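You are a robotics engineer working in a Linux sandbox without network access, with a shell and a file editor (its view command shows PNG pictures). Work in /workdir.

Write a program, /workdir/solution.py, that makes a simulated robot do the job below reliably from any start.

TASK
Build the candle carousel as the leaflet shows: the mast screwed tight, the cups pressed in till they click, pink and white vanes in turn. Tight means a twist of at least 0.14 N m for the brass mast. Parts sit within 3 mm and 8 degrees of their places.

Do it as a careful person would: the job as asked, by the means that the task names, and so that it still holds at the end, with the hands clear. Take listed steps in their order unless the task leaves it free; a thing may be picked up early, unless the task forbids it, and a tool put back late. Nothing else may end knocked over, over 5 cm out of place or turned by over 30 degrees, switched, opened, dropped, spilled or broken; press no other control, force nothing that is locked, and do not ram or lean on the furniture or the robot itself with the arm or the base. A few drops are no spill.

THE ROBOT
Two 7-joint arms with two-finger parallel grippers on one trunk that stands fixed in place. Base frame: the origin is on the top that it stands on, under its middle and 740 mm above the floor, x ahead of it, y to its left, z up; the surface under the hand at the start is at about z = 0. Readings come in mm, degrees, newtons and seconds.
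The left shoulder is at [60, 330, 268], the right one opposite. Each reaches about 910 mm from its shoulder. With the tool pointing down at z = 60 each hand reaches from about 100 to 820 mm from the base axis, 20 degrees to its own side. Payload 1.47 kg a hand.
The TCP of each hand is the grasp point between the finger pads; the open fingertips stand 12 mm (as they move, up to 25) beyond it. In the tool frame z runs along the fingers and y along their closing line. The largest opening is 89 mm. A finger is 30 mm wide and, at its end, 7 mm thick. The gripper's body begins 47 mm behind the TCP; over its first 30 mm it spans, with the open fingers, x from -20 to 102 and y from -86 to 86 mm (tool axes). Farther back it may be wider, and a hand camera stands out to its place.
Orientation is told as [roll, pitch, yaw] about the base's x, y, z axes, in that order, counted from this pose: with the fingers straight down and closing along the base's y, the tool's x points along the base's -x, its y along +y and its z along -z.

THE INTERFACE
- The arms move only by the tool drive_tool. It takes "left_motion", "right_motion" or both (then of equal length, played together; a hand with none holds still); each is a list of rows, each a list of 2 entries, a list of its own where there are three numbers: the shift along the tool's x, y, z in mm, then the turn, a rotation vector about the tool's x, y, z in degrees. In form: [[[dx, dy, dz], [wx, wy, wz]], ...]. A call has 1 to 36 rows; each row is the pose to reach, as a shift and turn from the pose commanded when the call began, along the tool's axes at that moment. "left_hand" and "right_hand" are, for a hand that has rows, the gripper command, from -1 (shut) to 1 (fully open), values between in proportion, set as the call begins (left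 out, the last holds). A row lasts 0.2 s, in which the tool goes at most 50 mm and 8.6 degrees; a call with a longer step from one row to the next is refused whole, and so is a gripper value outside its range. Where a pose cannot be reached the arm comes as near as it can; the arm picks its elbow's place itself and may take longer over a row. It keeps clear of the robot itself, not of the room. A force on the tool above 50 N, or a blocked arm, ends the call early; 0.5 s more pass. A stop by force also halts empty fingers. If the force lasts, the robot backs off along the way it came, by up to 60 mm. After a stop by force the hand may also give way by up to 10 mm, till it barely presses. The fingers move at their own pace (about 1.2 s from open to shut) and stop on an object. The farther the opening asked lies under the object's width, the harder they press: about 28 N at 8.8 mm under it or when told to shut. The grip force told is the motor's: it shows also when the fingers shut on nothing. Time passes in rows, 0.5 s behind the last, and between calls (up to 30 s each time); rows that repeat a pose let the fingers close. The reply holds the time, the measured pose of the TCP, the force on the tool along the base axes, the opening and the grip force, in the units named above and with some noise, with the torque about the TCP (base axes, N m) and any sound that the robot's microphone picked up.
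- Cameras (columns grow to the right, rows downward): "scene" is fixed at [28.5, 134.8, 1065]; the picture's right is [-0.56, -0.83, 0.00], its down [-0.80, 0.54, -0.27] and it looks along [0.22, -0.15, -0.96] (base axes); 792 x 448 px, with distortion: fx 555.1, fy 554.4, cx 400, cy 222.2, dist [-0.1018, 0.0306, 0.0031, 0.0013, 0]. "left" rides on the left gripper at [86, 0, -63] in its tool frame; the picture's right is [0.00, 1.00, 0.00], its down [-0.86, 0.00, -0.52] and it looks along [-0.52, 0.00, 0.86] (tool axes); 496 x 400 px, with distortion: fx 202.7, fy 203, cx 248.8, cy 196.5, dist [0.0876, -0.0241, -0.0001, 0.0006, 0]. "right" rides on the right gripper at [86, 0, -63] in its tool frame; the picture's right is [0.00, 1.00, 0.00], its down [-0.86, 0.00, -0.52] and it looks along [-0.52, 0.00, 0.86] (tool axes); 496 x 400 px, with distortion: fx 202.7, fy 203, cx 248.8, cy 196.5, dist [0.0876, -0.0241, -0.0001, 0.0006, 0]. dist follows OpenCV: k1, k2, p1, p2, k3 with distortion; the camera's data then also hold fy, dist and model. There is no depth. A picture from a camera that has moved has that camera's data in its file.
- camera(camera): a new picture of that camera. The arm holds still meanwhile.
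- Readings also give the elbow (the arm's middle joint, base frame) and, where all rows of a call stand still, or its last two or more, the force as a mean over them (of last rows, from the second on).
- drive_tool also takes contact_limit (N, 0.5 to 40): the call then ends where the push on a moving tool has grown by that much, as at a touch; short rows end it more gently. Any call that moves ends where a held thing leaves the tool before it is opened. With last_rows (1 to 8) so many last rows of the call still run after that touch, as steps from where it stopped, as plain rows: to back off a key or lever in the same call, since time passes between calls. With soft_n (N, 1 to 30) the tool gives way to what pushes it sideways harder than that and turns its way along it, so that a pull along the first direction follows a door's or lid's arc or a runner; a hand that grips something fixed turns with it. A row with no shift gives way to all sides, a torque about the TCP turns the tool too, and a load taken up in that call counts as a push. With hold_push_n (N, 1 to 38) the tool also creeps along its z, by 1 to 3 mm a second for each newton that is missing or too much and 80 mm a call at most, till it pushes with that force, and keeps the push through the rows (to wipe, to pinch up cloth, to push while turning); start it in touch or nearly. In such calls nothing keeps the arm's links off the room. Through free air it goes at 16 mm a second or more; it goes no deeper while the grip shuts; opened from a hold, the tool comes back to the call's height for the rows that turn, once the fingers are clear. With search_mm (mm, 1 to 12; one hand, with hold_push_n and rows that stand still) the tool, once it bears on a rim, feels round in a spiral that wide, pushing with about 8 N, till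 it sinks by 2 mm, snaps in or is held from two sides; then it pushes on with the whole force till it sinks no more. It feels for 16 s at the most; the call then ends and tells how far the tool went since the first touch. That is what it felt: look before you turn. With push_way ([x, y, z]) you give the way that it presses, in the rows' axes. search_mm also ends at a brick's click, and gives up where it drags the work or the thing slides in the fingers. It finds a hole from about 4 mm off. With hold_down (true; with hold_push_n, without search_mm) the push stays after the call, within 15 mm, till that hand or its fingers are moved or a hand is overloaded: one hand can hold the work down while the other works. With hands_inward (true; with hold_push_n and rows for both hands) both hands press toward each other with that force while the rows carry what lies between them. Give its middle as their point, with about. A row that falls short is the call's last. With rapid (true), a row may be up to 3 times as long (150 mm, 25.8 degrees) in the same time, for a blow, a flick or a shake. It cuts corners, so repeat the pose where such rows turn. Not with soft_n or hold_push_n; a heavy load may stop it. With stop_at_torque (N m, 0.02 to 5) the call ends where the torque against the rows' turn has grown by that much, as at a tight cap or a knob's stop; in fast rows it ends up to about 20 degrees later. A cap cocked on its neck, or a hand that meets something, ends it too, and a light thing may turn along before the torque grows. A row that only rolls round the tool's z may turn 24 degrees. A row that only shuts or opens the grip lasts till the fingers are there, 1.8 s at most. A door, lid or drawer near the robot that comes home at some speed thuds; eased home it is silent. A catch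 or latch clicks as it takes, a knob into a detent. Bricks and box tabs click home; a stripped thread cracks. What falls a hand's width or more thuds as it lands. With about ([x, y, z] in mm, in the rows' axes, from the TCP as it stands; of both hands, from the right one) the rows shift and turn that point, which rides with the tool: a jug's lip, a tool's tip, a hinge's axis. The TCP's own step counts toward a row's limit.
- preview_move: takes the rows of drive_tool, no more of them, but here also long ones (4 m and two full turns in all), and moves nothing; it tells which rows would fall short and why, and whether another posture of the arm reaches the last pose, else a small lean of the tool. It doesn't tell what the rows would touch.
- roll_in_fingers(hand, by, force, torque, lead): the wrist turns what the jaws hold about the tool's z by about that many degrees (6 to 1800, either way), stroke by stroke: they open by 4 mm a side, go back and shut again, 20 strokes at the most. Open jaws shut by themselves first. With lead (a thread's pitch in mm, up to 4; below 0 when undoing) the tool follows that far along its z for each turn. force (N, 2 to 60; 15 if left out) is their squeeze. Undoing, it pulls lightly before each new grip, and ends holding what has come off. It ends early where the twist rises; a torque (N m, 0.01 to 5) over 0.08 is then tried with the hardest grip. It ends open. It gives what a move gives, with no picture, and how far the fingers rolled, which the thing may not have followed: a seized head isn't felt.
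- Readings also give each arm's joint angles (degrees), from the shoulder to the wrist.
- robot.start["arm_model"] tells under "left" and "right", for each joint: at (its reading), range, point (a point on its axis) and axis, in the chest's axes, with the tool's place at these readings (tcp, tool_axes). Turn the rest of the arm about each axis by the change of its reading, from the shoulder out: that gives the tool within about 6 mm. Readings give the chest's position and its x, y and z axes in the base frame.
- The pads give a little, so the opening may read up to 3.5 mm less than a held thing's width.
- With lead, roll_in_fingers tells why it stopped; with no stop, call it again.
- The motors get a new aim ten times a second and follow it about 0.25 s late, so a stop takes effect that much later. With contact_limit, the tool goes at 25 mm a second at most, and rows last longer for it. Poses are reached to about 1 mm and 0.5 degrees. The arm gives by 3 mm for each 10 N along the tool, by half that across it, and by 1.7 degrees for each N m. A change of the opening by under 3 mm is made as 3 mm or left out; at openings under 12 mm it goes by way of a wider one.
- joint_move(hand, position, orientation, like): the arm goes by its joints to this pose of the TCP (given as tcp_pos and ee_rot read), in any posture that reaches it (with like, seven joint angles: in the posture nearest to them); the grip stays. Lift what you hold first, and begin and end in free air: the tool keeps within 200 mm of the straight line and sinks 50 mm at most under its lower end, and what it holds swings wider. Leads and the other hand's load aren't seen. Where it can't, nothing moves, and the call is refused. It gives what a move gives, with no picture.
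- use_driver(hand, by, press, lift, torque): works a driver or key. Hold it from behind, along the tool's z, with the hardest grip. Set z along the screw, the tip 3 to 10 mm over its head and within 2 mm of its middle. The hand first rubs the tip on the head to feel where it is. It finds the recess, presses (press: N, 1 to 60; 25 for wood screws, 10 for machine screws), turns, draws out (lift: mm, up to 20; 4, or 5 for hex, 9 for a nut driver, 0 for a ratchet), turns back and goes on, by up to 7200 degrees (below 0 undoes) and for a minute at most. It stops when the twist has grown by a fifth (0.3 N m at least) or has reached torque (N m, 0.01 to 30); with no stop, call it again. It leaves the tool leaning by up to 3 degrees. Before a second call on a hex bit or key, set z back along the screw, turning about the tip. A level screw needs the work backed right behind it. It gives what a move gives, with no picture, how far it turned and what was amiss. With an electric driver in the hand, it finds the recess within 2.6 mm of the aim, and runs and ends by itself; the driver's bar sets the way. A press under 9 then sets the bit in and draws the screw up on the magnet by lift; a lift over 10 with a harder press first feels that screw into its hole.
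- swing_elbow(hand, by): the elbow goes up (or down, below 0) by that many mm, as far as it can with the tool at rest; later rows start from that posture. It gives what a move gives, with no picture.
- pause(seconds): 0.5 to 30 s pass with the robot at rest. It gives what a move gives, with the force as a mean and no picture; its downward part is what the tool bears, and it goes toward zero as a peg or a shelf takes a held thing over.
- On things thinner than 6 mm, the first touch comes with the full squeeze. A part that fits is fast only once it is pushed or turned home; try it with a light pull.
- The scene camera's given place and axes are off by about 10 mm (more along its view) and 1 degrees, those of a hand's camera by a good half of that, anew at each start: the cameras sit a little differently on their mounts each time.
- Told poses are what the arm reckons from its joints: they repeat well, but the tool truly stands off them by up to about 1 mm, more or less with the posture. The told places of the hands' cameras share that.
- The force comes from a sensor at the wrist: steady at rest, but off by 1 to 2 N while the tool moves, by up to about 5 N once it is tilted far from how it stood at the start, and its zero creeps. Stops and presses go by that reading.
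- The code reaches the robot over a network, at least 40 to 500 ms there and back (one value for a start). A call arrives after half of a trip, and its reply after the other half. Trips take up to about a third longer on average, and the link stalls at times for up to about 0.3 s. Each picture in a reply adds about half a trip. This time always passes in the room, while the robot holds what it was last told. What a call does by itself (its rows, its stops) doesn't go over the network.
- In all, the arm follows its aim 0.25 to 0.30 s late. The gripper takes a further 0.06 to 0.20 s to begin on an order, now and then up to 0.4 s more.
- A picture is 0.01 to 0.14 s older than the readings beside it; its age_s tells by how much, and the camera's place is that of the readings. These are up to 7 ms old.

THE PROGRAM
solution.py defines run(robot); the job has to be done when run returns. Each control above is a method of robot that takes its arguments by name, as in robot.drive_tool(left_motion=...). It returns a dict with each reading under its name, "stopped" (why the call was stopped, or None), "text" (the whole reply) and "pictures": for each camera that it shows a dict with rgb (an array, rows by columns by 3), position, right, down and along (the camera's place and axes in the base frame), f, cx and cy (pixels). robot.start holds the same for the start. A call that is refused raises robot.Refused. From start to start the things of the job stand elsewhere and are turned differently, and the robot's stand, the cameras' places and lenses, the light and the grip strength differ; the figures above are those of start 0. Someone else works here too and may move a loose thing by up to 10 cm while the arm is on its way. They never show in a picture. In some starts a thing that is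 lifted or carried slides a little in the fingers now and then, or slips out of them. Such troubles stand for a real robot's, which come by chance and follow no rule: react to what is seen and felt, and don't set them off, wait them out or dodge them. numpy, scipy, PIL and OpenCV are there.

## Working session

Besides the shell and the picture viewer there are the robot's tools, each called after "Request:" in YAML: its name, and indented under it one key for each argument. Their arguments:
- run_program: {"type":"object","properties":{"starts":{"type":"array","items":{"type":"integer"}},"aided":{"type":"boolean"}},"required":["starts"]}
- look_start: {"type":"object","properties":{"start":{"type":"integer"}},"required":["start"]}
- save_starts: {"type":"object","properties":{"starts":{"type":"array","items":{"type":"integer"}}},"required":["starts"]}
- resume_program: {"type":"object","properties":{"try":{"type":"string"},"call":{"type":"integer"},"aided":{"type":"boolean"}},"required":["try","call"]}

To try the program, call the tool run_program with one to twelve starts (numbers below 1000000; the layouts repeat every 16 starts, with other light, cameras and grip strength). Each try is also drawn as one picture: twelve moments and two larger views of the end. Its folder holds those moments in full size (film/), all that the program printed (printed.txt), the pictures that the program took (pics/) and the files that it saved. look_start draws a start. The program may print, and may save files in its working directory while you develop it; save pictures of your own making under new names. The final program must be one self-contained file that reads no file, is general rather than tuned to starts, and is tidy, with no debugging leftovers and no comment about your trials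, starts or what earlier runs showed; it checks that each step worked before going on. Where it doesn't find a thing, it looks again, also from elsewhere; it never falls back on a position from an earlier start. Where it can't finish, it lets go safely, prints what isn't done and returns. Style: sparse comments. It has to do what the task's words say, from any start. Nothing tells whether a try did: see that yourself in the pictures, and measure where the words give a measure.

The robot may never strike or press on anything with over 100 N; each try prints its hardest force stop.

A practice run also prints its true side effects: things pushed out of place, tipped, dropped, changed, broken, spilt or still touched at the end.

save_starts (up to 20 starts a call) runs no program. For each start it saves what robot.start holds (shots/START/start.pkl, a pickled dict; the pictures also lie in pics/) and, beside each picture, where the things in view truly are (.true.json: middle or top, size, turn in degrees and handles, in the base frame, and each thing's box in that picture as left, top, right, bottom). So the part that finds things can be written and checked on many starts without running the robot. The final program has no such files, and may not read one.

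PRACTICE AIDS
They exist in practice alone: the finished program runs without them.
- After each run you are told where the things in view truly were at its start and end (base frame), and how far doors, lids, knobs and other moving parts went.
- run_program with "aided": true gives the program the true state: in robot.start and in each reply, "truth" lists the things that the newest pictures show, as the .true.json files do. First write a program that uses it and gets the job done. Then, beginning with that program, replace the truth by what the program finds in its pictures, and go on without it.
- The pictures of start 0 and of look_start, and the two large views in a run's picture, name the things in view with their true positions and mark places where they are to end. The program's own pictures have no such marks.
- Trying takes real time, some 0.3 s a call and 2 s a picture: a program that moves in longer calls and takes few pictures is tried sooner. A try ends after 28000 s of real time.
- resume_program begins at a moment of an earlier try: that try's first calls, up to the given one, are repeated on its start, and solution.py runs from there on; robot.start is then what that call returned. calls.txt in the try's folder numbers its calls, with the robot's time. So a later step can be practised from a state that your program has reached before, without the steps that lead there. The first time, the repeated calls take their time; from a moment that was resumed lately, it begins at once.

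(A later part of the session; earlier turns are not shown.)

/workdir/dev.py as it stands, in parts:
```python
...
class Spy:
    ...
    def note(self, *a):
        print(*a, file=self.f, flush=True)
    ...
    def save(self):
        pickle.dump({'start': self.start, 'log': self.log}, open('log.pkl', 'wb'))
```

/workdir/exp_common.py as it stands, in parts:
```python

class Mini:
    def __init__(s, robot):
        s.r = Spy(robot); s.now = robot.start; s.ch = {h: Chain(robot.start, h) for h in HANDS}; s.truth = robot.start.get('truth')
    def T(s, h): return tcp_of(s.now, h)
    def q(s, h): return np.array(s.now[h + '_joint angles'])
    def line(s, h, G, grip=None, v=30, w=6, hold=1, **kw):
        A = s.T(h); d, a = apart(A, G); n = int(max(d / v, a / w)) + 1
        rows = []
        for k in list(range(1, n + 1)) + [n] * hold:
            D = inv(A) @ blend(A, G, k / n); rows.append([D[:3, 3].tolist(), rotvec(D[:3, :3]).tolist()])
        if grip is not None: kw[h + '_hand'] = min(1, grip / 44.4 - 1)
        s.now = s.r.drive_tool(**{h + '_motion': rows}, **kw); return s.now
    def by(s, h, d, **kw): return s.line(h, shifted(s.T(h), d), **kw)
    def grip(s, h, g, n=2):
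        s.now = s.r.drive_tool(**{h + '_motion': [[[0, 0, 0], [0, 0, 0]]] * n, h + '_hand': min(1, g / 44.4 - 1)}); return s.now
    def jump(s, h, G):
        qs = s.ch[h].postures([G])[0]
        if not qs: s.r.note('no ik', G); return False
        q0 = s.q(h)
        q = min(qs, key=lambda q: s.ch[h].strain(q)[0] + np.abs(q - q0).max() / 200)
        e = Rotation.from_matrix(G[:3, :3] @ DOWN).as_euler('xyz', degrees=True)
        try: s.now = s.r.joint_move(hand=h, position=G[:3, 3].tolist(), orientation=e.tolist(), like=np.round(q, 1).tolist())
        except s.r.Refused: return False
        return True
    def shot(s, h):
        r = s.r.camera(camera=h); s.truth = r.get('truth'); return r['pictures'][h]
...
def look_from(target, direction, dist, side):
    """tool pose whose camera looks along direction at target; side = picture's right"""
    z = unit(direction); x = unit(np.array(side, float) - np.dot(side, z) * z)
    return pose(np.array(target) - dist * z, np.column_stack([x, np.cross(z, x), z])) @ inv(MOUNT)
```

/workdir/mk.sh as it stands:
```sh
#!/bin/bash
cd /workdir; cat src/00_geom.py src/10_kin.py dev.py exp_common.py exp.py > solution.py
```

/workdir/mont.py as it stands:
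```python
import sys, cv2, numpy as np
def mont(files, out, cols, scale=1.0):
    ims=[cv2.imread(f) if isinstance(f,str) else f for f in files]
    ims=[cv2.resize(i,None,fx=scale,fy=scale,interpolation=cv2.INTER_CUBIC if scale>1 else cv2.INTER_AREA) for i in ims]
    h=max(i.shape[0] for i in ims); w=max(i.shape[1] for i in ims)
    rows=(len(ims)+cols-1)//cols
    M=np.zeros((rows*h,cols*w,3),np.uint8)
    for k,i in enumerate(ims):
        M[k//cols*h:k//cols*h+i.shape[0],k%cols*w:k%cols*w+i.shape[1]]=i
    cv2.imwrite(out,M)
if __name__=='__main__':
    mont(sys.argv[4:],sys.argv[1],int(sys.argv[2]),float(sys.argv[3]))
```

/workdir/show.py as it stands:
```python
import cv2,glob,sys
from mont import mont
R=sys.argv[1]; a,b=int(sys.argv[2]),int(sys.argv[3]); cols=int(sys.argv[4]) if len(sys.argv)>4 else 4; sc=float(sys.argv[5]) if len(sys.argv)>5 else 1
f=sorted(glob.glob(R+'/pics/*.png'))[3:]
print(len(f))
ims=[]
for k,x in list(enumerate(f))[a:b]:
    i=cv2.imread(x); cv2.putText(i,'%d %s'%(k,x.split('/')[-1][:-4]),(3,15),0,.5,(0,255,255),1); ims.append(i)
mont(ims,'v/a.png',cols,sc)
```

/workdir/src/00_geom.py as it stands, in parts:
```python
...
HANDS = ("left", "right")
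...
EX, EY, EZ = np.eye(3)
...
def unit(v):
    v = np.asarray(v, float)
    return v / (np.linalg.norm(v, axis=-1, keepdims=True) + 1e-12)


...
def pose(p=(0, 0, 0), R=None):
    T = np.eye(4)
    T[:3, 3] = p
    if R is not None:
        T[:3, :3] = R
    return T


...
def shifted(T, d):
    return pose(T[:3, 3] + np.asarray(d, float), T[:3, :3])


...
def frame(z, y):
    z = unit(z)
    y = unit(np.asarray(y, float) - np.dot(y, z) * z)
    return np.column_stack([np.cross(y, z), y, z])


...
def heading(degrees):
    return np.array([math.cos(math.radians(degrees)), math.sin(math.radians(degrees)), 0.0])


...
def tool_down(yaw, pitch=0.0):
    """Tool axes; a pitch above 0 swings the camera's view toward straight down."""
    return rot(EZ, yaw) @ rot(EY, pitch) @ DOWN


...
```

View /workdir/v/a.png

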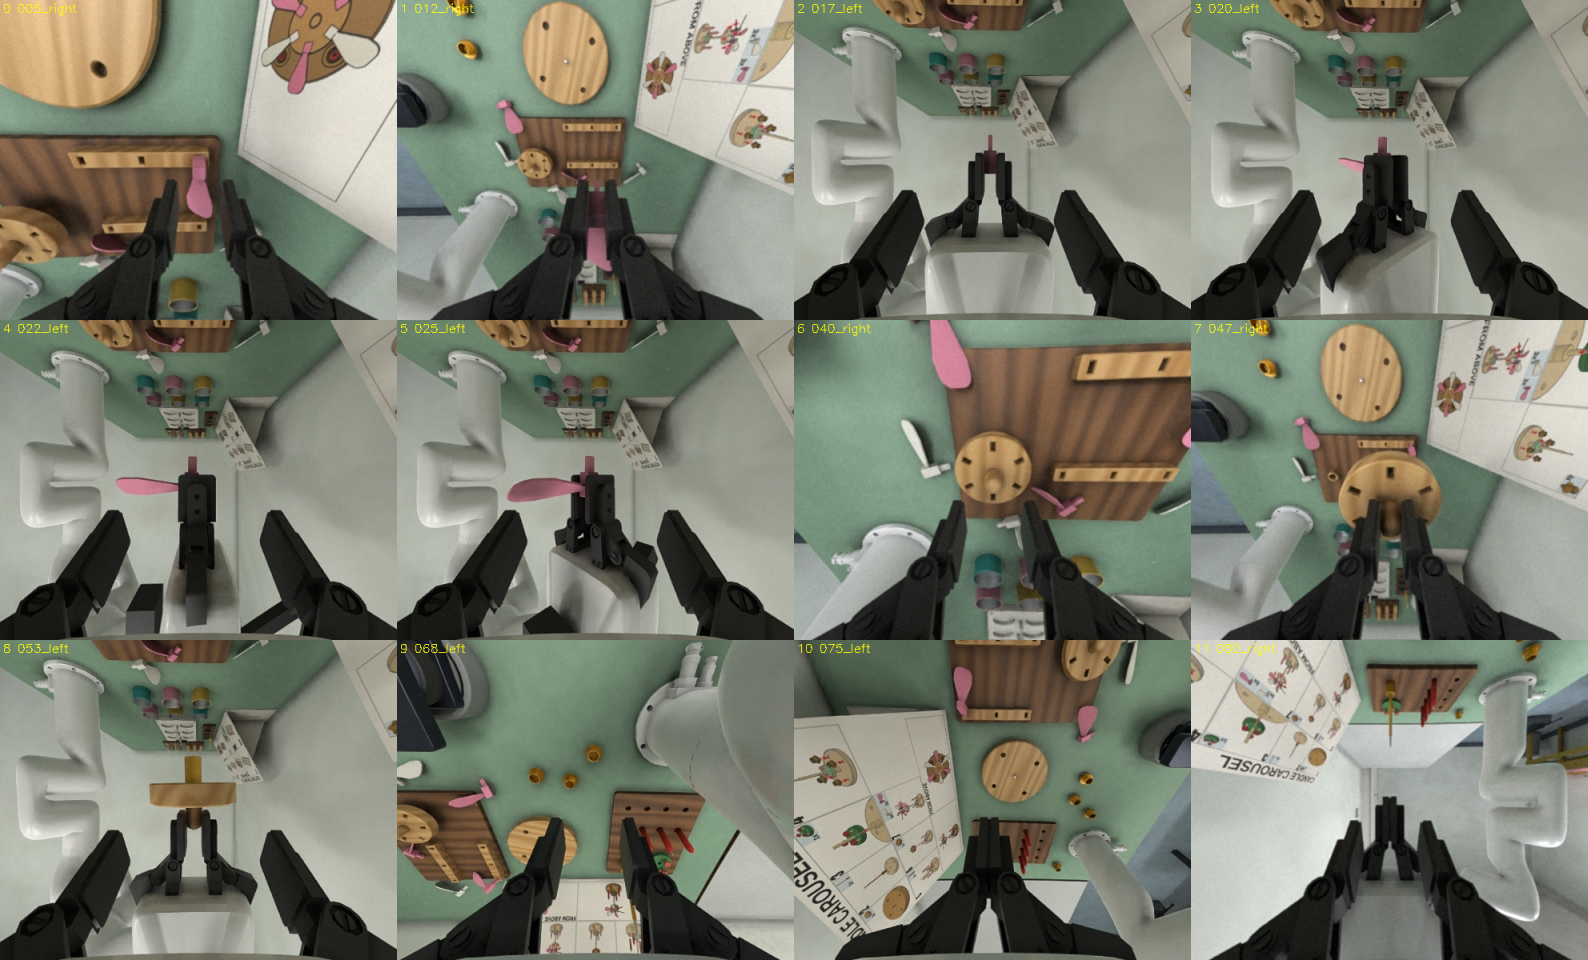

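```bash
cd /workdir && cat > exp.py <<'E'
def run(robot):
    m = Mini(robot); r = m.r
    tr = {t['name']: t for t in robot.start['truth']}
    C = lambda n: np.array(tr[n]['centre'], float)
    B = C('carousel base'); B[2] = 0
    def at(p, z, yaw, pitch=0): return pose([p[0], p[1], z], tool_down(yaw, pitch))
    def tell(*names):
        m.shot('scene')
        for t in m.truth:
            if any(n in t['name'] for n in names): r.note('   TRUTH', t['name'], t['centre'], t['yaw'], t['tilt'], t['foot_top_z'])
    try:
        for h in HANDS: m.by(h, [0, 0, 380 - m.T(h)[2, 3]])
        m.jump('right', pose([350, -250, 380], tool_down(-120)))
        h = 'left'; P = C('brass mast')
        m.jump(h, at(P, 330, 150)); m.line(h, at(P, 215, 150), grip=40); m.shot(h)
        m.line(h, at(P, 135, 150), v=20); m.grip(h, 0, 6); m.by(h, [0, 0, 60]); m.shot(h)
        m.line(h, at(B, 123 + 50, 150)); m.shot(h)
        m.line(h, at(B, 123 + 20, 150), v=4, contact_limit=4); m.shot(h)
        m.now = r.roll_in_fingers(hand=h, by=1800, force=25, torque=0.18, lead=1.0)
        tell('mast', 'base')
        m.now = r.roll_in_fingers(hand=h, by=1800, force=25, torque=0.18, lead=1.0)
        tell('mast', 'base')
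    finally:
        m.r.save()
E
./mk.sh
```

```text
(no output)
```

Request:
run_program:
  starts: [0]
  aided: true

```text
start 0: the program ran to its end; ended at 136 s after 18 calls; force stops 0; side effects: none; picture: runs/008_start0/film.png
truly, at the start (base frame, mm): carousel base middle [322.0, 78.0, 17.0], turned -104.0 degrees; toadstool deck middle [377.0, 364.0, 28.0], turned -92.0 degrees; red chime candle middle [276.0, 389.0, 39.0], turned -92.0 degrees; red chime candle middle [274.0, 349.0, 39.0], turned -92.0 degrees; red chime candle middle [273.0, 309.0, 39.0], turned -92.0 degrees; red chime candle middle [272.0, 269.0, 39.0], turned -92.0 degrees; rotor hub middle [229.0, -141.0, 46.0], turned -90.0 degrees; pink vane middle [429.0, -81.0, 31.0], turned -90.0 degrees; white vane middle [146.0, -131.0, 8.0], turned 101.0 degrees; pink vane middle [180.0, -35.0, 17.0], turned -72.0 degrees; white vane middle [263.0, -276.0, 15.0], turned -69.0 degrees; pink vane middle [317.0, -192.0, 24.0], turned 138.0 degrees; white vane middle [485.0, -201.0, 8.0], turned -138.0 degrees; brass mast middle [380.0, 276.0, 92.0], turned -92.0 degrees; brass candle cup middle [100.0, 198.0, 13.0], turned -85.0 degrees; brass candle cup middle [142.0, 436.0, 13.0], turned 97.0 degrees
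truly, at the end (base frame, mm): carousel base middle [322.0, 79.0, 17.0], turned -108.0 degrees; toadstool deck middle [377.0, 364.0, 28.0], turned -92.0 degrees; red chime candle middle [275.0, 389.0, 39.0], turned -92.0 degrees; red chime candle middle [274.0, 349.0, 39.0], turned -92.0 degrees; red chime candle middle [273.0, 309.0, 39.0], turned -92.0 degrees; red chime candle middle [272.0, 269.0, 39.0], turned -92.0 degrees; rotor hub middle [229.0, -141.0, 46.0], turned -90.0 degrees; pink vane middle [429.0, -81.0, 31.0], turned -90.0 degrees; white vane middle [146.0, -131.0, 8.0], turned 101.0 degrees; pink vane middle [180.0, -35.0, 17.0], turned -72.0 degrees; white vane middle [263.0, -276.0, 15.0], turned -69.0 degrees; pink vane middle [317.0, -192.0, 24.0], turned 138.0 degrees; white vane middle [485.0, -201.0, 8.0], turned -138.0 degrees; brass mast middle [322.0, 79.0, 102.0], turned -76.0 degrees; brass candle cup middle [100.0, 198.0, 13.0], turned -85.0 degrees; brass candle cup middle [142.0, 436.0, 13.0], turned 97.0 degrees
```

```bash
cd /workdir && tail -n 12 runs/008_start0/trace.txt | cut -c1-900 && python show.py runs/008_start0 0 4 4 0.8
```

```text
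# 11 drive_tool {'left_motion': (8, [[48.6, 199.6, 23.4], [0.3, -0.0, 0.0]])} t 21.4 ([322.5, 78.4, 172.5], [-0.2, 0.0, 149.9], 'F', [-0.2, -0.2, -1.4], 'M', [0.02, -0.04, 0.0], 'gap', 8.1, 27.3, 'q', [20, -18, 22, 143, 8, 54, 7]) []
# 12 camera {'camera': 'left'} t None []
# 13 drive_tool {'left_motion': (9, [[-0.2, 0.7, 29.5], [-0.2, -0.0, -0.1]]), 'contact_limit': 4} t 24.3 ([323.0, 77.4, 148.8], [-0.2, 0.0, 149.9], 'F', [0.0, 0.4, 0.2], 'M', [-0.05, 0.02, 0.01], 'gap', 8.1, 28.1, 'q', [20, -15, 23, 145, 8, 49, 8]) ["stopped in row 9 (left hand): the force on the tool changed by as much as was asked; the commanded pose now lies on the row's line, as far along as the tool got"]
# 14 camera {'camera': 'left'} t None []
# 15 roll_in_fingers {'hand': 'left', 'by': 1800, 'force': 25, 'torque': 0.18, 'lead': 1.0} t 87.3 ([321.8, 77.8, 145.8], [-0.1, 0.0, -20.6], 'F', [-0.3, 0.0, -0.4], 'M', [0.01, -0.05, 0.0], 'gap', 14.0, 0.1, 'q', [43, -14, 1, 146, 1, 48, -157]) ['fingers rolled: 1070.0', 'strokes: 7']
# 16 camera {'camera': 'scene'} t None []
   TRUTH carousel base [322.0, 78.0, 17.0] -104.0 0 [0.0, 33.0]
   TRUTH brass mast [322.0, 78.0, 103.0] -81.0 0 [23.0, 183.0]
# 17 roll_in_fingers {'hand': 'left', 'by': 1800, 'force': 25, 'torque': 0.18, 'lead': 1.0} t 135.5 ([321.8, 77.9, 143.6], [0.0, 0.1, 100.4], 'F', [-0.7, 0.5, 0.1], 'M', [-0.07, -0.11, 0.0], 'gap', 14.0, 0.0, 'q', [28, -14, 15, 146, 5, 48, -40]) ['fingers rolled: 379.0', 'strokes: 5', 'stopped: it turns too hard, or the strokes slip, at about 0.11 N m']
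# 18 camera {'camera': 'scene'} t None []
   TRUTH carousel base [322.0, 79.0, 17.0] -108.0 0 [0.0, 33.0]
   TRUTH brass mast [322.0, 79.0, 102.0] -76.0 0 [22.0, 182.0]
6
```

View /workdir/v/a.png

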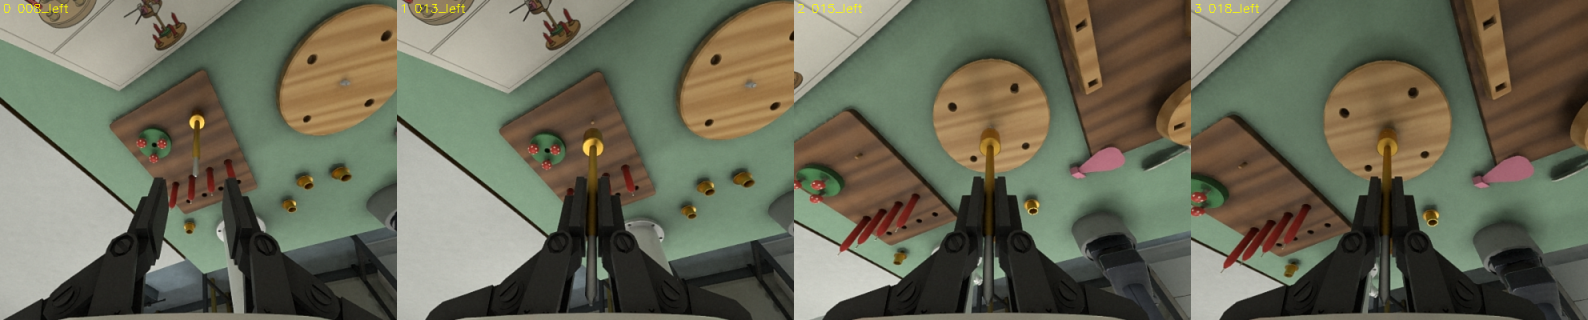

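```bash
cd /workdir && cat > exp.py <<'E'
def run(robot):
    m = Mini(robot); r = m.r
    def at(p, z, yaw, pitch=0): return pose([p[0], p[1], z], tool_down(yaw, pitch))
    def tell(*names):
        m.shot('scene')
        for t in m.truth:
            if any(n in t['name'] for n in names): r.note('   TRUTH', t['name'], t['centre'], t['yaw'], t['tilt'], t['foot_top_z'])
    Z = [0, 0, 0]
    try:
        h = 'left'
        m.line(h, at([322, 78], 143, 200)); m.grip(h, 0, 6)
        for k in range(4):
            m.now = r.drive_tool(left_motion=[[Z, [0, 0, 2.5]], [Z, [0, 0, 5]]] + [[Z, [0, 0, 5]]] * 3)
        tell('mast', 'base')
        for F in (8, 15):
            for k in range(4):
                m.now = r.drive_tool(left_motion=[[Z, Z]] * 3 + [[Z, [0, 0, 2.5]], [Z, [0, 0, 5]]] + [[Z, [0, 0, 5]]] * 3, hold_push_n=F)
            tell('mast', 'base')
    finally:
        m.r.save()
E
./mk.sh; sed -i 's/class Mini:/class Mini:/' exp_common.py; cat runs/008_start0/calls.txt | tail -n 4 | cut -c1-200
```

```text
15 87.3 s roll_in_fingers
16 87.6 s camera
17 135.5 s roll_in_fingers
18 135.7 s camera
```

Request:
resume_program:
  try: "008_start0"
  call: 17
  aided: true

```text
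start 0: the program ran to its end; ended at 171 s after 17 calls; force stops 0; side effects: carousel mast is still touched; picture: runs/009_start0/film.png
truly, at the start (base frame, mm): carousel base middle [322.0, 78.0, 17.0], turned -104.0 degrees; toadstool deck middle [377.0, 364.0, 28.0], turned -92.0 degrees; red chime candle middle [276.0, 389.0, 39.0], turned -92.0 degrees; red chime candle middle [274.0, 349.0, 39.0], turned -92.0 degrees; red chime candle middle [273.0, 309.0, 39.0], turned -92.0 degrees; red chime candle middle [272.0, 269.0, 39.0], turned -92.0 degrees; rotor hub middle [229.0, -141.0, 46.0], turned -90.0 degrees; pink vane middle [429.0, -81.0, 31.0], turned -90.0 degrees; white vane middle [146.0, -131.0, 8.0], turned 101.0 degrees; pink vane middle [180.0, -35.0, 17.0], turned -72.0 degrees; white vane middle [263.0, -276.0, 15.0], turned -69.0 degrees; pink vane middle [317.0, -192.0, 24.0], turned 138.0 degrees; white vane middle [485.0, -201.0, 8.0], turned -138.0 degrees; brass mast middle [380.0, 276.0, 92.0], turned -92.0 degrees; brass candle cup middle [100.0, 198.0, 13.0], turned -85.0 degrees; brass candle cup middle [142.0, 436.0, 13.0], turned 97.0 degrees
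truly, at the end (base frame, mm): carousel base middle [323.0, 78.0, 17.0], turned -128.0 degrees; toadstool deck middle [377.0, 364.0, 28.0], turned -92.0 degrees; red chime candle middle [275.0, 389.0, 39.0], turned -92.0 degrees; red chime candle middle [274.0, 349.0, 39.0], turned -92.0 degrees; red chime candle middle [273.0, 309.0, 39.0], turned -92.0 degrees; red chime candle middle [272.0, 269.0, 39.0], turned -92.0 degrees; rotor hub middle [229.0, -141.0, 46.0], turned -90.0 degrees; pink vane middle [429.0, -81.0, 31.0], turned -90.0 degrees; white vane middle [146.0, -131.0, 8.0], turned 101.0 degrees; pink vane middle [180.0, -35.0, 17.0], turned -72.0 degrees; white vane middle [263.0, -276.0, 15.0], turned -69.0 degrees; pink vane middle [317.0, -192.0, 24.0], turned 138.0 degrees; white vane middle [485.0, -201.0, 8.0], turned -138.0 degrees; brass mast middle [323.0, 78.0, 102.0], turned -96.0 degrees; brass candle cup middle [100.0, 198.0, 13.0], turned -85.0 degrees; brass candle cup middle [142.0, 436.0, 13.0], turned 97.0 degrees
```

```bash
cd /workdir && cat > tr.sh <<'E'
#!/bin/bash
# compact trace
sed -E "s/'(left|right)_motion': /\1:/; s/, 'q', \[[^]]*\]//; s/[\"']//g; s/drive_tool /D/; s/, / /g; s/the force on the tool changed by as much as was asked.*/CONTACT/" $1/trace.txt | grep -v ' camera ' | tail -n ${2:-30} | cut -c1-${3:-330}
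E
chmod +x tr.sh; ./tr.sh runs/009_start0
```

```text
# 1 D{left:(18 [[-0.1 -0.1 0.5] [0.1 -0.1 -99.6]])} t 139.9 ([322.0 78.0 142.9] [0.2 0.0 -160.1] F [-0.5 0.3 -0.1] M [-0.05 -0.08 -0.01] gap 14.0 0.0) []
# 2 D{left:(6 [[0 0 0] [0 0 0]]) left_hand: -1.0} t 143.1 ([322.3 78.3 143.0] [0.0 -0.1 -160.2] F [-0.7 0.4 -1.1] M [-0.06 -0.1 0.0] gap 8.1 27.8) []
# 3 D{left:(5 [[0 0 0] [0 0 5]])} t 144.8 ([322.1 78.1 143.1] [0.0 -0.1 -164.8] F [-0.5 0.1 -1.2] M [0.0 -0.08 -0.01] gap 8.1 27.5) []
# 4 D{left:(5 [[0 0 0] [0 0 5]])} t 146.6 ([322.0 78.2 142.5] [0.0 -0.1 -170.1] F [-0.3 0.5 -1.1] M [-0.06 -0.06 -0.01] gap 8.1 27.5) []
# 5 D{left:(5 [[0 0 0] [0 0 5]])} t 148.4 ([321.8 78.3 142.5] [0.0 -0.1 -175.1] F [-0.5 0.2 -1.1] M [-0.02 -0.09 0.0] gap 8.1 27.4) []
# 6 D{left:(5 [[0 0 0] [0 0 5]])} t 150.2 ([321.9 78.1 142.9] [0.0 -0.1 -180.0] F [-0.4 0.1 -1.1] M [-0.02 -0.07 0.0] gap 8.1 28.1) []
   TRUTH carousel base [322.0 78.0 17.0] -128.0 0 [0.0 34.0]
   TRUTH brass mast [322.0 78.0 103.0] -96.0 0 [23.0 183.0]
# 8 D{left:(8 [[0 0 0] [0 0 5]]) hold_push_n: 8} t 153.0 ([322.7 77.7 142.2] [0.0 -0.1 175.1] F [-5.2 3.7 8.1] M [0.02 0.03 0.03] gap 8.1 27.7) []
# 9 D{left:(8 [[0 0 0] [0 0 5]]) hold_push_n: 8} t 155.4 ([322.9 77.7 142.1] [0.1 0.2 169.9] F [-4.6 3.4 9.4] M [0.03 0.01 0.01] gap 8.1 27.6) []
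# 10 D{left:(8 [[0 0 0] [0 0 5]]) hold_push_n: 8} t 157.8 ([323.1 77.6 141.9] [0.0 0.1 165.1] F [-3.4 2.9 7.2] M [0.01 -0.01 -0.01] gap 8.1 27.5) []
# 11 D{left:(8 [[0 0 0] [0 0 5]]) hold_push_n: 8} t 160.2 ([323.6 77.4 141.8] [-0.1 0.0 160.1] F [-3.9 2.3 7.1] M [-0.02 -0.03 0.0] gap 7.6 28.5) []
   TRUTH carousel base [323.0 78.0 17.0] -128.0 0 [0.0 33.0]
   TRUTH brass mast [323.0 78.0 102.0] -96.0 0 [22.0 182.0]
# 13 D{left:(8 [[0 0 0] [0 0 5]]) hold_push_n: 15} t 163.0 ([324.1 76.9 140.1] [-0.1 0.1 155.1] F [-4.9 4.0 14.3] M [0.06 0.08 0.03] gap 7.6 27.9) []
# 14 D{left:(8 [[0 0 0] [0 0 5]]) hold_push_n: 15} t 165.3 ([324.7 76.7 138.2] [-0.1 0.5 150.3] F [-3.3 3.3 15.0] M [0.09 -0.01 0.03] gap 8.1 27.8) []
# 15 D{left:(8 [[0 0 0] [0 0 5]]) hold_push_n: 15} t 167.7 ([324.8 76.3 136.8] [-0.1 0.5 145.0] F [-3.4 3.2 14.8] M [0.03 0.03 0.0] gap 8.1 28.3) []
# 16 D{left:(8 [[0 0 0] [0 0 5]]) hold_push_n: 15} t 170.1 ([325.1 75.8 135.9] [-0.1 0.6 140.0] F [-2.5 2.2 14.7] M [0.03 -0.04 0.0] gap 8.1 28.1) []
   TRUTH carousel base [323.0 78.0 17.0] -128.0 0 [0.0 33.0]
   TRUTH brass mast [323.0 78.0 102.0] -96.0 0 [22.0 182.0]
```

```bash
cd /workdir && cat > exp.py <<'E'
def run(robot):
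    m = Mini(robot); r = m.r
    def at(p, z, yaw, pitch=0): return pose([p[0], p[1], z], tool_down(yaw, pitch))
    def tell(*names):
        m.shot('scene')
        for t in m.truth:
            if any(n in t['name'] for n in names): r.note('   TRUTH', t['name'], t['centre'], t['yaw'], t['tilt'], t['foot_top_z'])
    Z = [0, 0, 0]
    try:
        h = 'left'
        m.line(h, at([322, 78], 143, 260)); m.grip(h, 0, 6)
        m.now = r.drive_tool(left_motion=[[Z, Z]] * 5, hold_push_n=8)
        for tq in (0.05, 0.08, 0.11, 0.14):
            m.now = r.drive_tool(left_motion=[[Z, [0, 0, 1.5 * k]] for k in range(1, 11)], hold_push_n=8, stop_at_torque=tq)
        tell('mast', 'base')
        m.grip(h, 16, 4); m.line(h, at([322, 78], 143, 170))
        # right hand leans on the base
        d = heading(-100); P = np.array([322, 78, 0]) + 66 * d
        z = unit(-d * 0.8 - EZ * 0.6)
        for R in (frame(z, np.cross(EZ, d)), frame(z, -np.cross(EZ, d))):
            if R[2, 0] > 0: break
        G = pose(P + EZ * 45 - 22 * z, R)
        m.grip('right', 0, 1); m.jump('right', shifted(G, 100 * d + 200 * EZ)); m.line('right', G)
        m.by('right', [0, 0, -25], v=4, contact_limit=3)
        m.now = r.drive_tool(right_motion=[[Z, Z]] * 6, hold_push_n=15, hold_down=True, push_way=(R.T @ -EZ).tolist())
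        tell('mast', 'base')
        m.now = r.roll_in_fingers(hand=h, by=180, force=40, torque=0.2, lead=1.0)
        tell('mast', 'base')
    finally:
        m.r.save()
E
./mk.sh
```

```text
(no output)
```

Request:
resume_program:
  try: "008_start0"
  call: 17
  aided: true

```text
start 0: the program ran to its end; ended at 186 s after 18 calls; force stops 0; side effects: carousel base is still touched; picture: runs/010_start0/film.png
truly, at the start (base frame, mm): carousel base middle [322.0, 78.0, 17.0], turned -104.0 degrees; toadstool deck middle [377.0, 364.0, 28.0], turned -92.0 degrees; red chime candle middle [276.0, 389.0, 39.0], turned -92.0 degrees; red chime candle middle [274.0, 349.0, 39.0], turned -92.0 degrees; red chime candle middle [273.0, 309.0, 39.0], turned -92.0 degrees; red chime candle middle [272.0, 269.0, 39.0], turned -92.0 degrees; rotor hub middle [229.0, -141.0, 46.0], turned -90.0 degrees; pink vane middle [429.0, -81.0, 31.0], turned -90.0 degrees; white vane middle [146.0, -131.0, 8.0], turned 101.0 degrees; pink vane middle [180.0, -35.0, 17.0], turned -72.0 degrees; white vane middle [263.0, -276.0, 15.0], turned -69.0 degrees; pink vane middle [317.0, -192.0, 24.0], turned 138.0 degrees; white vane middle [485.0, -201.0, 8.0], turned -138.0 degrees; brass mast middle [380.0, 276.0, 92.0], turned -92.0 degrees; brass candle cup middle [100.0, 198.0, 13.0], turned -85.0 degrees; brass candle cup middle [142.0, 436.0, 13.0], turned 97.0 degrees
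truly, at the end (base frame, mm): carousel base middle [323.0, 80.0, 16.0], turned -109.0 degrees; toadstool deck middle [377.0, 364.0, 28.0], turned -92.0 degrees; red chime candle middle [273.0, 309.0, 39.0], turned -92.0 degrees; red chime candle middle [272.0, 269.0, 39.0], turned -92.0 degrees; rotor hub middle [229.0, -141.0, 46.0], turned -90.0 degrees; pink vane middle [429.0, -81.0, 31.0], turned -90.0 degrees; white vane middle [146.0, -131.0, 8.0], turned 101.0 degrees; pink vane middle [180.0, -35.0, 17.0], turned -72.0 degrees; white vane middle [263.0, -276.0, 15.0], turned -69.0 degrees; pink vane middle [317.0, -192.0, 24.0], turned 138.0 degrees; white vane middle [485.0, -201.0, 8.0], turned -138.0 degrees; brass mast middle [323.0, 80.0, 102.0], turned -77.0 degrees; brass candle cup middle [100.0, 198.0, 13.0], turned -85.0 degrees; brass candle cup middle [142.0, 436.0, 13.0], turned 97.0 degrees; brass candle cup middle [142.0, 92.0, 13.0], turned 69.0 degrees; brass candle cup middle [152.0, 154.0, 13.0], turned 142.0 degrees
```

```bash
cd /workdir && ./tr.sh runs/010_start0 30 420
```

```text
# 1 D{left:(28 [[-0.1 -0.1 0.5] [0.1 -0.0 -159.6]])} t 141.9 ([322.0 78.4 143.2] [-0.1 0.0 -100.1] F [-0.5 0.3 -0.1] M [-0.04 -0.07 0.0] gap 14.0 0.1) []
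# 2 D{left:(6 [[0 0 0] [0 0 0]]) left_hand: -1.0} t 144.3 ([321.6 78.6 142.9] [-0.1 0.1 -100.1] F [-2.2 0.3 -0.4] M [-0.03 -0.11 0.0] gap 8.1 28.3) []
# 3 D{left:(5 [[0 0 0] [0 0 0]]) hold_push_n: 8} t 146.1 ([321.8 78.4 142.9] [-0.1 0.1 -100.1] F [-4.8 3.0 6.8] M [0.01 -0.04 0.0] gap 8.1 27.6) []
# 4 D{left:(10 [[0.0 0.0 0.0] [0.0 0.0 15.0]]) hold_push_n: 8 stop_at_torque: 0.05} t 147.2 ([321.7 78.4 142.8] [-0.1 0.1 -101.0] F [-1.4 0.7 -0.1] M [-0.04 -0.07 -0.03] gap 8.1 27.9) [stopped in row 3 (left hand): the torque grew by the amount asked; the commanded pose is now the measured one]
# 5 D{left:(10 [[0.0 0.0 0.0] [0.0 0.0 15.0]]) hold_push_n: 8 stop_at_torque: 0.08} t 150.4 ([321.8 77.8 142.4] [-0.2 0.3 -115.7] F [-5.1 1.2 7.2] M [0.02 0.03 0.01] gap 8.1 27.0) []
# 6 D{left:(10 [[0.0 0.0 0.0] [0.0 0.0 15.0]]) hold_push_n: 8 stop_at_torque: 0.11} t 154.4 ([321.7 78.0 142.1] [-0.2 0.3 -130.6] F [-4.0 2.7 7.0] M [0.04 -0.02 0.07] gap 8.1 27.1) []
# 7 D{left:(10 [[0.0 0.0 0.0] [0.0 0.0 15.0]]) hold_push_n: 8 stop_at_torque: 0.14} t 157.2 ([321.4 78.4 141.5] [-0.2 0.2 -145.4] F [-4.3 3.1 6.5] M [-0.02 -0.07 0.01] gap 8.1 28.5) []
   TRUTH carousel base [323.0 80.0 17.0] -109.0 0 [0.0 33.0]
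   TRUTH brass mast [323.0 80.0 102.0] -77.0 0 [22.0 182.0]
# 9 D{left:(4 [[0 0 0] [0 0 0]]) left_hand: -0.6396396396396395} t 160.0 ([321.3 78.5 141.4] [-0.2 0.2 -145.5] F [-0.4 0.3 -0.1] M [-0.04 -0.06 -0.01] gap 16.0 0.2) []
# 10 D{left:(9 [[0.3 0.8 -1.6] [-0.3 -0.1 44.5]])} t 162.6 ([322.2 77.9 139.7] [0.0 -0.1 169.8] F [-0.4 0.2 -0.2] M [-0.02 -0.07 -0.01] gap 16.0 0.0) []
# 11 D{right:(1 [[0 0 0] [0 0 0]]) right_hand: -1.0} t 164.8 ([349.7 -250.1 380.2] [0.0 0.1 -120.0] F [-0.1 0.5 0.2] M [-0.07 -0.01 0.0] gap 0.0 22.6) []
# 12 joint_move {hand: right position: [290.11819458035467 -102.81070345302406 258.1999999999868] orientation: [-6.409453794085279e-11 53.13010235412733 -100.00000000008009] like: [47.7 -18.3 2.9 142.4 75.8 24.6 147.5]} t 170.0 ([289.9 -102.9 257.5] [0.2 53.2 -99.9] F [-0.1 0.3 0.3] M [-0.06 -0.02 0.02] gap 0.0 23.0) []
# 13 D{right:(9 [[-99.6 -0.3 199.6] [0.1 -0.1 0.1]])} t 172.6 ([307.3 -4.8 59.2] [0.0 53.1 -99.9] F [0.0 0.4 0.2] M [-0.07 -0.01 0.03] gap 0.0 22.7) []
# 14 D{right:(8 [[-20.0 0.0 15.0] [0.0 0.0 0.0]]) contact_limit: 3} t 174.4 ([307.3 -4.4 48.7] [-0.1 53.1 -99.9] F [-0.5 -0.2 0.9] M [-0.03 -0.02 0.02] gap 0.0 22.9) [stopped in row 5 (right hand): CONTACT
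# 15 D{right:(6 [[0 0 0] [0 0 0]]) hold_push_n: 15 hold_down: True push_way: [-0.7999999999984 3.662335984243026e-18 0.5999999999993999]} t 176.4 ([307.5 -4.2 48.6] [0.2 53.4 -99.6] F [-3.0 -4.4 16.8] M [-0.01 0.02 0.03] gap 0.0 21.7) []
   TRUTH carousel base [323.0 80.0 16.0] -109.0 0 [0.0 33.0]
   TRUTH brass mast [323.0 80.0 102.0] -77.0 0 [22.0 182.0]
# 17 roll_in_fingers {hand: left by: 180 force: 40 torque: 0.2 lead: 1.0} t 185.8 ([323.2 79.4 139.6] [0.0 0.1 -9.9] F [-0.8 0.2 -0.2] M [-0.02 -0.12 0.0] gap 14.0 0.1) [fingers rolled: 180.0 strokes: 2]
   TRUTH carousel base [323.0 80.0 16.0] -109.0 0 [0.0 33.0]
   TRUTH brass mast [323.0 80.0 102.0] -77.0 0 [22.0 182.0]
```

```bash
cd /workdir && cat > exp.py <<'E'
def run(robot):
    m = Mini(robot); r = m.r
    def at(p, z, yaw, pitch=0): return pose([p[0], p[1], z], tool_down(yaw, pitch))
    def tell(*names):
        m.shot('scene')
        for t in m.truth:
            if any(n in t['name'] for n in names): r.note('   TRUTH', t['name'], t['centre'], t['yaw'], t['tilt'], t['foot_top_z'])
    Z = [0, 0, 0]
    try:
        h = 'left'
        m.by(h, [0, 0, 80], grip=40)
        def boss(yaw):
            R = tool_down(yaw, -26); return pose(np.array([322, 79, 47]) - R @ [-2, 0, 13], R)
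        for tq in (0.12, 0.16, 0.2, 0.25, 0.3, 0.4):
            G = boss(75)
            if tq == 0.12:
                r.note(G[:3, 0]); m.line(h, shifted(G, [0, 0, 150])); m.shot(h)
            m.line(h, G); m.grip(h, 0, 5); m.shot(h)
            way = (m.T(h)[:3, :3].T @ -EZ); about = [-2, 0, 13]
            m.now = r.drive_tool(left_motion=[[Z, Z]] * 5, hold_push_n=8, push_way=way.tolist())
            m.now = r.drive_tool(left_motion=[[Z, (way * 1.0 * k).tolist()] for k in range(1, 31)], hold_push_n=8, push_way=way.tolist(), stop_at_torque=tq, about=about)
            m.grip(h, 40, 4)
            tell('mast', 'base')
    finally:
        m.r.save()
E
./mk.sh
```

```text
(no output)
```

Request:
resume_program:
  try: "008_start0"
  call: 17
  aided: true

```text
start 0: the program ran to its end; ended at 222 s after 45 calls; force stops 1, the hardest at 50 N; side effects: carousel mast is still touched; picture: runs/011_start0/film.png
truly, at the start (base frame, mm): carousel base middle [322.0, 78.0, 17.0], turned -104.0 degrees; toadstool deck middle [377.0, 364.0, 28.0], turned -92.0 degrees; red chime candle middle [276.0, 389.0, 39.0], turned -92.0 degrees; red chime candle middle [274.0, 349.0, 39.0], turned -92.0 degrees; red chime candle middle [273.0, 309.0, 39.0], turned -92.0 degrees; red chime candle middle [272.0, 269.0, 39.0], turned -92.0 degrees; rotor hub middle [229.0, -141.0, 46.0], turned -90.0 degrees; pink vane middle [429.0, -81.0, 31.0], turned -90.0 degrees; white vane middle [146.0, -131.0, 8.0], turned 101.0 degrees; pink vane middle [180.0, -35.0, 17.0], turned -72.0 degrees; white vane middle [263.0, -276.0, 15.0], turned -69.0 degrees; pink vane middle [317.0, -192.0, 24.0], turned 138.0 degrees; white vane middle [485.0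, -201.0, 8.0], turned -138.0 degrees; brass mast middle [380.0, 276.0, 92.0], turned -92.0 degrees; brass candle cup middle [100.0, 198.0, 13.0], turned -85.0 degrees; brass candle cup middle [142.0, 436.0, 13.0], turned 97.0 degrees
truly, at the end (base frame, mm): carousel base middle [327.0, 86.0, 17.0], turned -117.0 degrees; toadstool deck middle [377.0, 364.0, 28.0], turned -92.0 degrees; red chime candle middle [274.0, 349.0, 39.0], turned -92.0 degrees; red chime candle middle [273.0, 309.0, 39.0], turned -92.0 degrees; red chime candle middle [272.0, 269.0, 39.0], turned -92.0 degrees; rotor hub middle [229.0, -141.0, 46.0], turned -90.0 degrees; pink vane middle [429.0, -81.0, 31.0], turned -90.0 degrees; white vane middle [146.0, -131.0, 8.0], turned 101.0 degrees; pink vane middle [180.0, -35.0, 17.0], turned -72.0 degrees; white vane middle [263.0, -276.0, 15.0], turned -69.0 degrees; pink vane middle [317.0, -192.0, 24.0], turned 138.0 degrees; white vane middle [485.0, -201.0, 8.0], turned -138.0 degrees; brass mast middle [327.0, 86.0, 102.0], turned -105.0 degrees; brass candle cup middle [100.0, 198.0, 13.0], turned -85.0 degrees; brass candle cup middle [142.0, 436.0, 13.0], turned 97.0 degrees; brass candle cup middle [142.0, 92.0, 13.0], turned 69.0 degrees
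```

```bash
cd /workdir && ./tr.sh runs/011_start0 60 420 | sed -E 's/push_way: \[[^]]*\]//; s/\[\[.*\]\]//' | grep -v 'left_hand: -0.099'
```

```text
[-0.23262502 -0.86816838 -0.43837115]
# 2 D{left:(8 )} t 139.5 ([320.3 71.5 207.3] [0.0 -26.2 75.0] F [-0.6 0.4 0.0] M [-0.08 -0.1 -0.07] gap 40.0 0.1) []
# 4 D{left:(6 )} t 141.8 ([324.4 64.8 85.1] [-1.6 -26.1 75.9] F [-0.7 -0.2 1.9] M [0.0 -0.11 -0.08] gap 40.0 0.1) [stops so far: 1 the hardest at 50 N stopped in row 6 (left hand): the force on the tool passed its limit at 50 N (the readings are from after the stop); the commanded pose is now the measured one]
# 5 D{left:(5 ) left_hand: -1.0} t 144.4 ([322.9 65.2 85.0] [-1.1 -26.2 75.7] F [-3.5 0.1 1.1] M [0.03 0.15 -0.01] gap 8.1 27.9) [stops so far: 1 the hardest at 50 N]
# 7 D{left:(5 ) hold_push_n: 8 } t 146.6 ([323.0 65.2 85.0] [-1.0 -26.3 75.7] F [-4.5 1.2 6.5] M [0.06 0.22 0.0] gap 8.1 27.8) [stops so far: 1 the hardest at 50 N]
# 8 D{left:(30 ) hold_push_n: 8  stop_at_torque: 0.12 about: [-2 0 13]} t 154.0 ([320.8 66.6 84.9] [-0.8 -26.5 57.9] F [-0.7 0.5 0.5] M [-0.01 -0.07 -0.08] gap 7.6 27.9) [stops so far: 1 the hardest at 50 N stopped in row 19 (left hand): the torque grew by the amount asked; the commanded pose is now the measured one]
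   TRUTH carousel base [328.0 77.0 17.0] -107.0 0 [0.0 33.0]
   TRUTH brass mast [328.0 77.0 102.0] -75.0 0 [22.0 182.0]
# 11 D{left:(4 )} t 158.2 ([320.1 70.4 59.5] [-0.1 -26.4 75.1] F [-1.5 -2.2 2.4] M [0.21 -0.21 -0.09] gap 40.0 0.1) [stops so far: 1 the hardest at 50 N]
# 12 D{left:(5 ) left_hand: -1.0} t 160.6 ([320.0 70.2 59.0] [-0.3 -26.4 75.1] F [-1.2 -2.5 2.6] M [0.18 -0.25 -0.11] gap 24.1 27.8) [stops so far: 1 the hardest at 50 N]
# 14 D{left:(5 ) hold_push_n: 8 } t 162.7 ([319.8 69.7 58.0] [-0.5 -26.8 75.3] F [-3.5 -1.0 7.5] M [0.4 -0.44 -0.08] gap 24.1 28.0) [stops so far: 1 the hardest at 50 N]
# 15 D{left:(30 ) hold_push_n: 8  stop_at_torque: 0.16 about: [-2 0 13]} t 165.2 ([318.9 70.2 57.9] [-0.6 -27.0 71.9] F [-1.4 -0.7 0.3] M [0.1 -0.2 -0.09] gap 24.1 27.8) [stops so far: 1 the hardest at 50 N stopped in row 5 (left hand): the torque grew by the amount asked; the commanded pose is now the measured one]
   TRUTH carousel base [323.0 82.0 18.0] -113.0 1 [-2.0 37.0]
   TRUTH brass mast [325.0 83.0 103.0] -84.0 1 [23.0 184.0]
# 18 D{left:(2 )} t 168.7 ([320.0 71.4 59.2] [-0.2 -26.2 75.1] F [-1.3 -1.9 1.5] M [0.18 -0.17 -0.05] gap 40.3 0.0) [stops so far: 1 the hardest at 50 N]
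# 19 D{left:(5 ) left_hand: -1.0} t 171.1 ([320.5 71.8 59.2] [-0.2 -26.3 75.1] F [-1.7 -1.9 2.2] M [0.23 -0.25 -0.09] gap 24.1 27.1) [stops so far: 1 the hardest at 50 N]
# 21 D{left:(5 ) hold_push_n: 8 } t 173.3 ([320.2 71.1 58.1] [-0.4 -26.9 75.3] F [-3.6 0.3 7.9] M [0.53 -0.45 -0.02] gap 24.1 27.9) [stops so far: 1 the hardest at 50 N]
# 22 D{left:(30 ) hold_push_n: 8  stop_at_torque: 0.2 about: [-2 0 13]} t 179.1 ([318.1 72.1 57.5] [-0.5 -27.1 61.7] F [-0.5 -1.1 -0.1] M [0.02 -0.25 -0.07] gap 24.1 27.9) [stops so far: 1 the hardest at 50 N stopped in row 16 (left hand): the torque grew by the amount asked; the commanded pose is now the measured on
   TRUTH carousel base [323.0 83.0 17.0] -113.0 1 [-1.0 36.0]
   TRUTH brass mast [325.0 83.0 103.0] -93.0 1 [23.0 183.0]
# 25 D{left:(4 )} t 183.1 ([319.5 71.6 58.9] [0.1 -26.2 74.8] F [-2.0 -2.2 2.2] M [0.21 -0.25 -0.09] gap 40.3 0.1) [stops so far: 1 the hardest at 50 N]
# 26 D{left:(5 ) left_hand: -1.0} t 185.5 ([320.0 71.8 58.9] [0.2 -26.2 74.9] F [-1.9 -2.0 1.9] M [0.22 -0.26 -0.09] gap 24.1 27.8) [stops so far: 1 the hardest at 50 N]
# 28 D{left:(5 ) hold_push_n: 8 } t 187.6 ([319.9 71.6 58.0] [-0.2 -26.6 75.2] F [-4.1 -1.1 7.3] M [0.42 -0.38 -0.03] gap 24.1 28.7) [stops so far: 1 the hardest at 50 N]
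# 29 D{left:(30 ) hold_push_n: 8  stop_at_torque: 0.25 about: [-2 0 13]} t 189.2 ([319.4 72.1 57.9] [-0.2 -26.7 73.5] F [-1.7 -0.9 0.4] M [0.05 -0.19 -0.05] gap 24.1 28.0) [stops so far: 1 the hardest at 50 N stopped in row 3 (left hand): the torque grew by the amount asked; the commanded pose is now the measured o
   TRUTH carousel base [323.0 85.0 17.0] -114.0 1 [-1.0 36.0]
   TRUTH brass mast [324.0 85.0 103.0] -96.0 1 [23.0 183.0]
# 32 D{left:(2 )} t 192.8 ([320.0 70.8 58.5] [-0.2 -26.2 75.0] F [-2.7 -0.9 2.7] M [0.1 -0.31 -0.06] gap 40.3 0.1) [stops so far: 1 the hardest at 50 N]
# 33 D{left:(5 ) left_hand: -1.0} t 195.2 ([320.2 70.9 58.5] [-0.3 -26.1 75.0] F [-2.5 -1.5 2.3] M [0.17 -0.26 -0.08] gap 23.5 27.8) [stops so far: 1 the hardest at 50 N]
# 35 D{left:(5 ) hold_push_n: 8 } t 197.3 ([320.0 70.7 58.0] [-0.2 -26.4 75.1] F [-4.7 -0.3 7.5] M [0.28 -0.43 -0.04] gap 23.5 27.7) [stops so far: 1 the hardest at 50 N]
# 36 D{left:(30 ) hold_push_n: 8  stop_at_torque: 0.3 about: [-2 0 13]} t 200.6 ([318.4 71.5 57.8] [-0.4 -26.5 67.7] F [-2.0 -0.5 -0.1] M [0.03 -0.2 -0.05] gap 23.5 27.8) [stops so far: 1 the hardest at 50 N stopped in row 9 (left hand): the torque grew by the amount asked; the commanded pose is now the measured one]
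   TRUTH carousel base [324.0 85.0 17.0] -113.0 0 [0.0 33.0]
   TRUTH brass mast [324.0 85.0 102.0] -101.0 0 [22.0 182.0]
# 39 D{left:(3 )} t 204.4 ([319.8 71.1 58.0] [0.1 -26.2 74.9] F [-1.9 -1.3 0.3] M [0.11 -0.24 -0.1] gap 40.0 0.1) [stops so far: 1 the hardest at 50 N]
# 40 D{left:(5 ) left_hand: -1.0} t 206.8 ([320.2 71.6 58.4] [0.2 -26.1 74.8] F [-1.6 -1.9 0.7] M [0.16 -0.21 -0.08] gap 24.1 27.8) [stops so far: 1 the hardest at 50 N]
# 42 D{left:(5 ) hold_push_n: 8 } t 208.9 ([320.0 71.1 57.5] [-0.1 -26.7 74.9] F [-3.8 0.6 7.7] M [0.43 -0.38 -0.07] gap 24.1 28.0) [stops so far: 1 the hardest at 50 N]
# 43 D{left:(30 ) hold_push_n: 8  stop_at_torque: 0.4 about: [-2 0 13]} t 218.9 ([315.2 74.1 56.5] [0.3 -25.9 45.5] F [-5.6 1.9 7.0] M [0.18 -0.2 0.29] gap 23.5 28.2) [stops so far: 1 the hardest at 50 N]
   TRUTH carousel base [327.0 86.0 17.0] -117.0 0 [0.0 33.0]
   TRUTH brass mast [327.0 86.0 102.0] -105.0 0 [22.0 182.0]
```

```bash
cd /workdir && cat > exp.py <<'E'
def run(robot):
    m = Mini(robot); r = m.r
    try:
        for h in HANDS: m.by(h, [0, 0, 380 - m.T(h)[2, 3]])
        P = np.array([330, -110, 250.])
        m.jump('right', pose(P, tool_down(-90)))
        m.jump('left', look_from(P + [0, 0, 110], [0, -1, 0], 330, [1, 0, 0]))
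        for gap in (88.8, 12):
            m.grip('right', gap, 1)
            for yaw in (-90, -135, -180, -270)[::1 if gap > 50 else -1]:
                m.line('right', pose(P, tool_down(yaw))); m.shot('left')
        m.line('right', pose(P, tool_down(-180)))
        m.line('left', look_from(P + [0, 0, 90], [0, -1, 0.45], 280, [1, 0, 0])); m.shot('left')
        m.line('right', pose(P, tool_down(-270))); m.shot('left')
    finally:
        m.r.save()
E
./mk.sh
```

```text
(no output)
```

Request:
run_program:
  starts: [0]
  aided: true

```text
start 0: the program ran to its end; ended at 50 s after 27 calls; force stops 0; side effects: none; picture: runs/012_start0/film.png
truly, at the start (base frame, mm): carousel base middle [322.0, 78.0, 17.0], turned -104.0 degrees; toadstool deck middle [377.0, 364.0, 28.0], turned -92.0 degrees; red chime candle middle [276.0, 389.0, 39.0], turned -92.0 degrees; red chime candle middle [274.0, 349.0, 39.0], turned -92.0 degrees; red chime candle middle [273.0, 309.0, 39.0], turned -92.0 degrees; red chime candle middle [272.0, 269.0, 39.0], turned -92.0 degrees; rotor hub middle [229.0, -141.0, 46.0], turned -90.0 degrees; pink vane middle [429.0, -81.0, 31.0], turned -90.0 degrees; white vane middle [146.0, -131.0, 8.0], turned 101.0 degrees; pink vane middle [180.0, -35.0, 17.0], turned -72.0 degrees; white vane middle [263.0, -276.0, 15.0], turned -69.0 degrees; pink vane middle [317.0, -192.0, 24.0], turned 138.0 degrees; white vane middle [485.0, -201.0, 8.0], turned -138.0 degrees; brass mast middle [380.0, 276.0, 92.0], turned -92.0 degrees; brass candle cup middle [100.0, 198.0, 13.0], turned -85.0 degrees; brass candle cup middle [142.0, 436.0, 13.0], turned 97.0 degrees
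truly, at the end (base frame, mm): carousel base middle [322.0, 78.0, 17.0], turned -104.0 degrees; toadstool deck middle [377.0, 364.0, 28.0], turned -92.0 degrees; red chime candle middle [276.0, 389.0, 39.0], turned -92.0 degrees; red chime candle middle [274.0, 349.0, 39.0], turned -92.0 degrees; red chime candle middle [273.0, 309.0, 39.0], turned -92.0 degrees; red chime candle middle [272.0, 269.0, 39.0], turned -92.0 degrees; rotor hub middle [229.0, -141.0, 46.0], turned -90.0 degrees; pink vane middle [429.0, -81.0, 31.0], turned -90.0 degrees; white vane middle [146.0, -131.0, 8.0], turned 101.0 degrees; pink vane middle [180.0, -35.0, 17.0], turned -72.0 degrees; white vane middle [263.0, -276.0, 15.0], turned -69.0 degrees; pink vane middle [317.0, -192.0, 24.0], turned 138.0 degrees; white vane middle [485.0, -201.0, 8.0], turned -138.0 degrees; brass mast middle [380.0, 276.0, 92.0], turned -92.0 degrees; brass candle cup middle [100.0, 198.0, 13.0], turned -85.0 degrees; brass candle cup middle [142.0, 436.0, 13.0], turned 97.0 degrees
```

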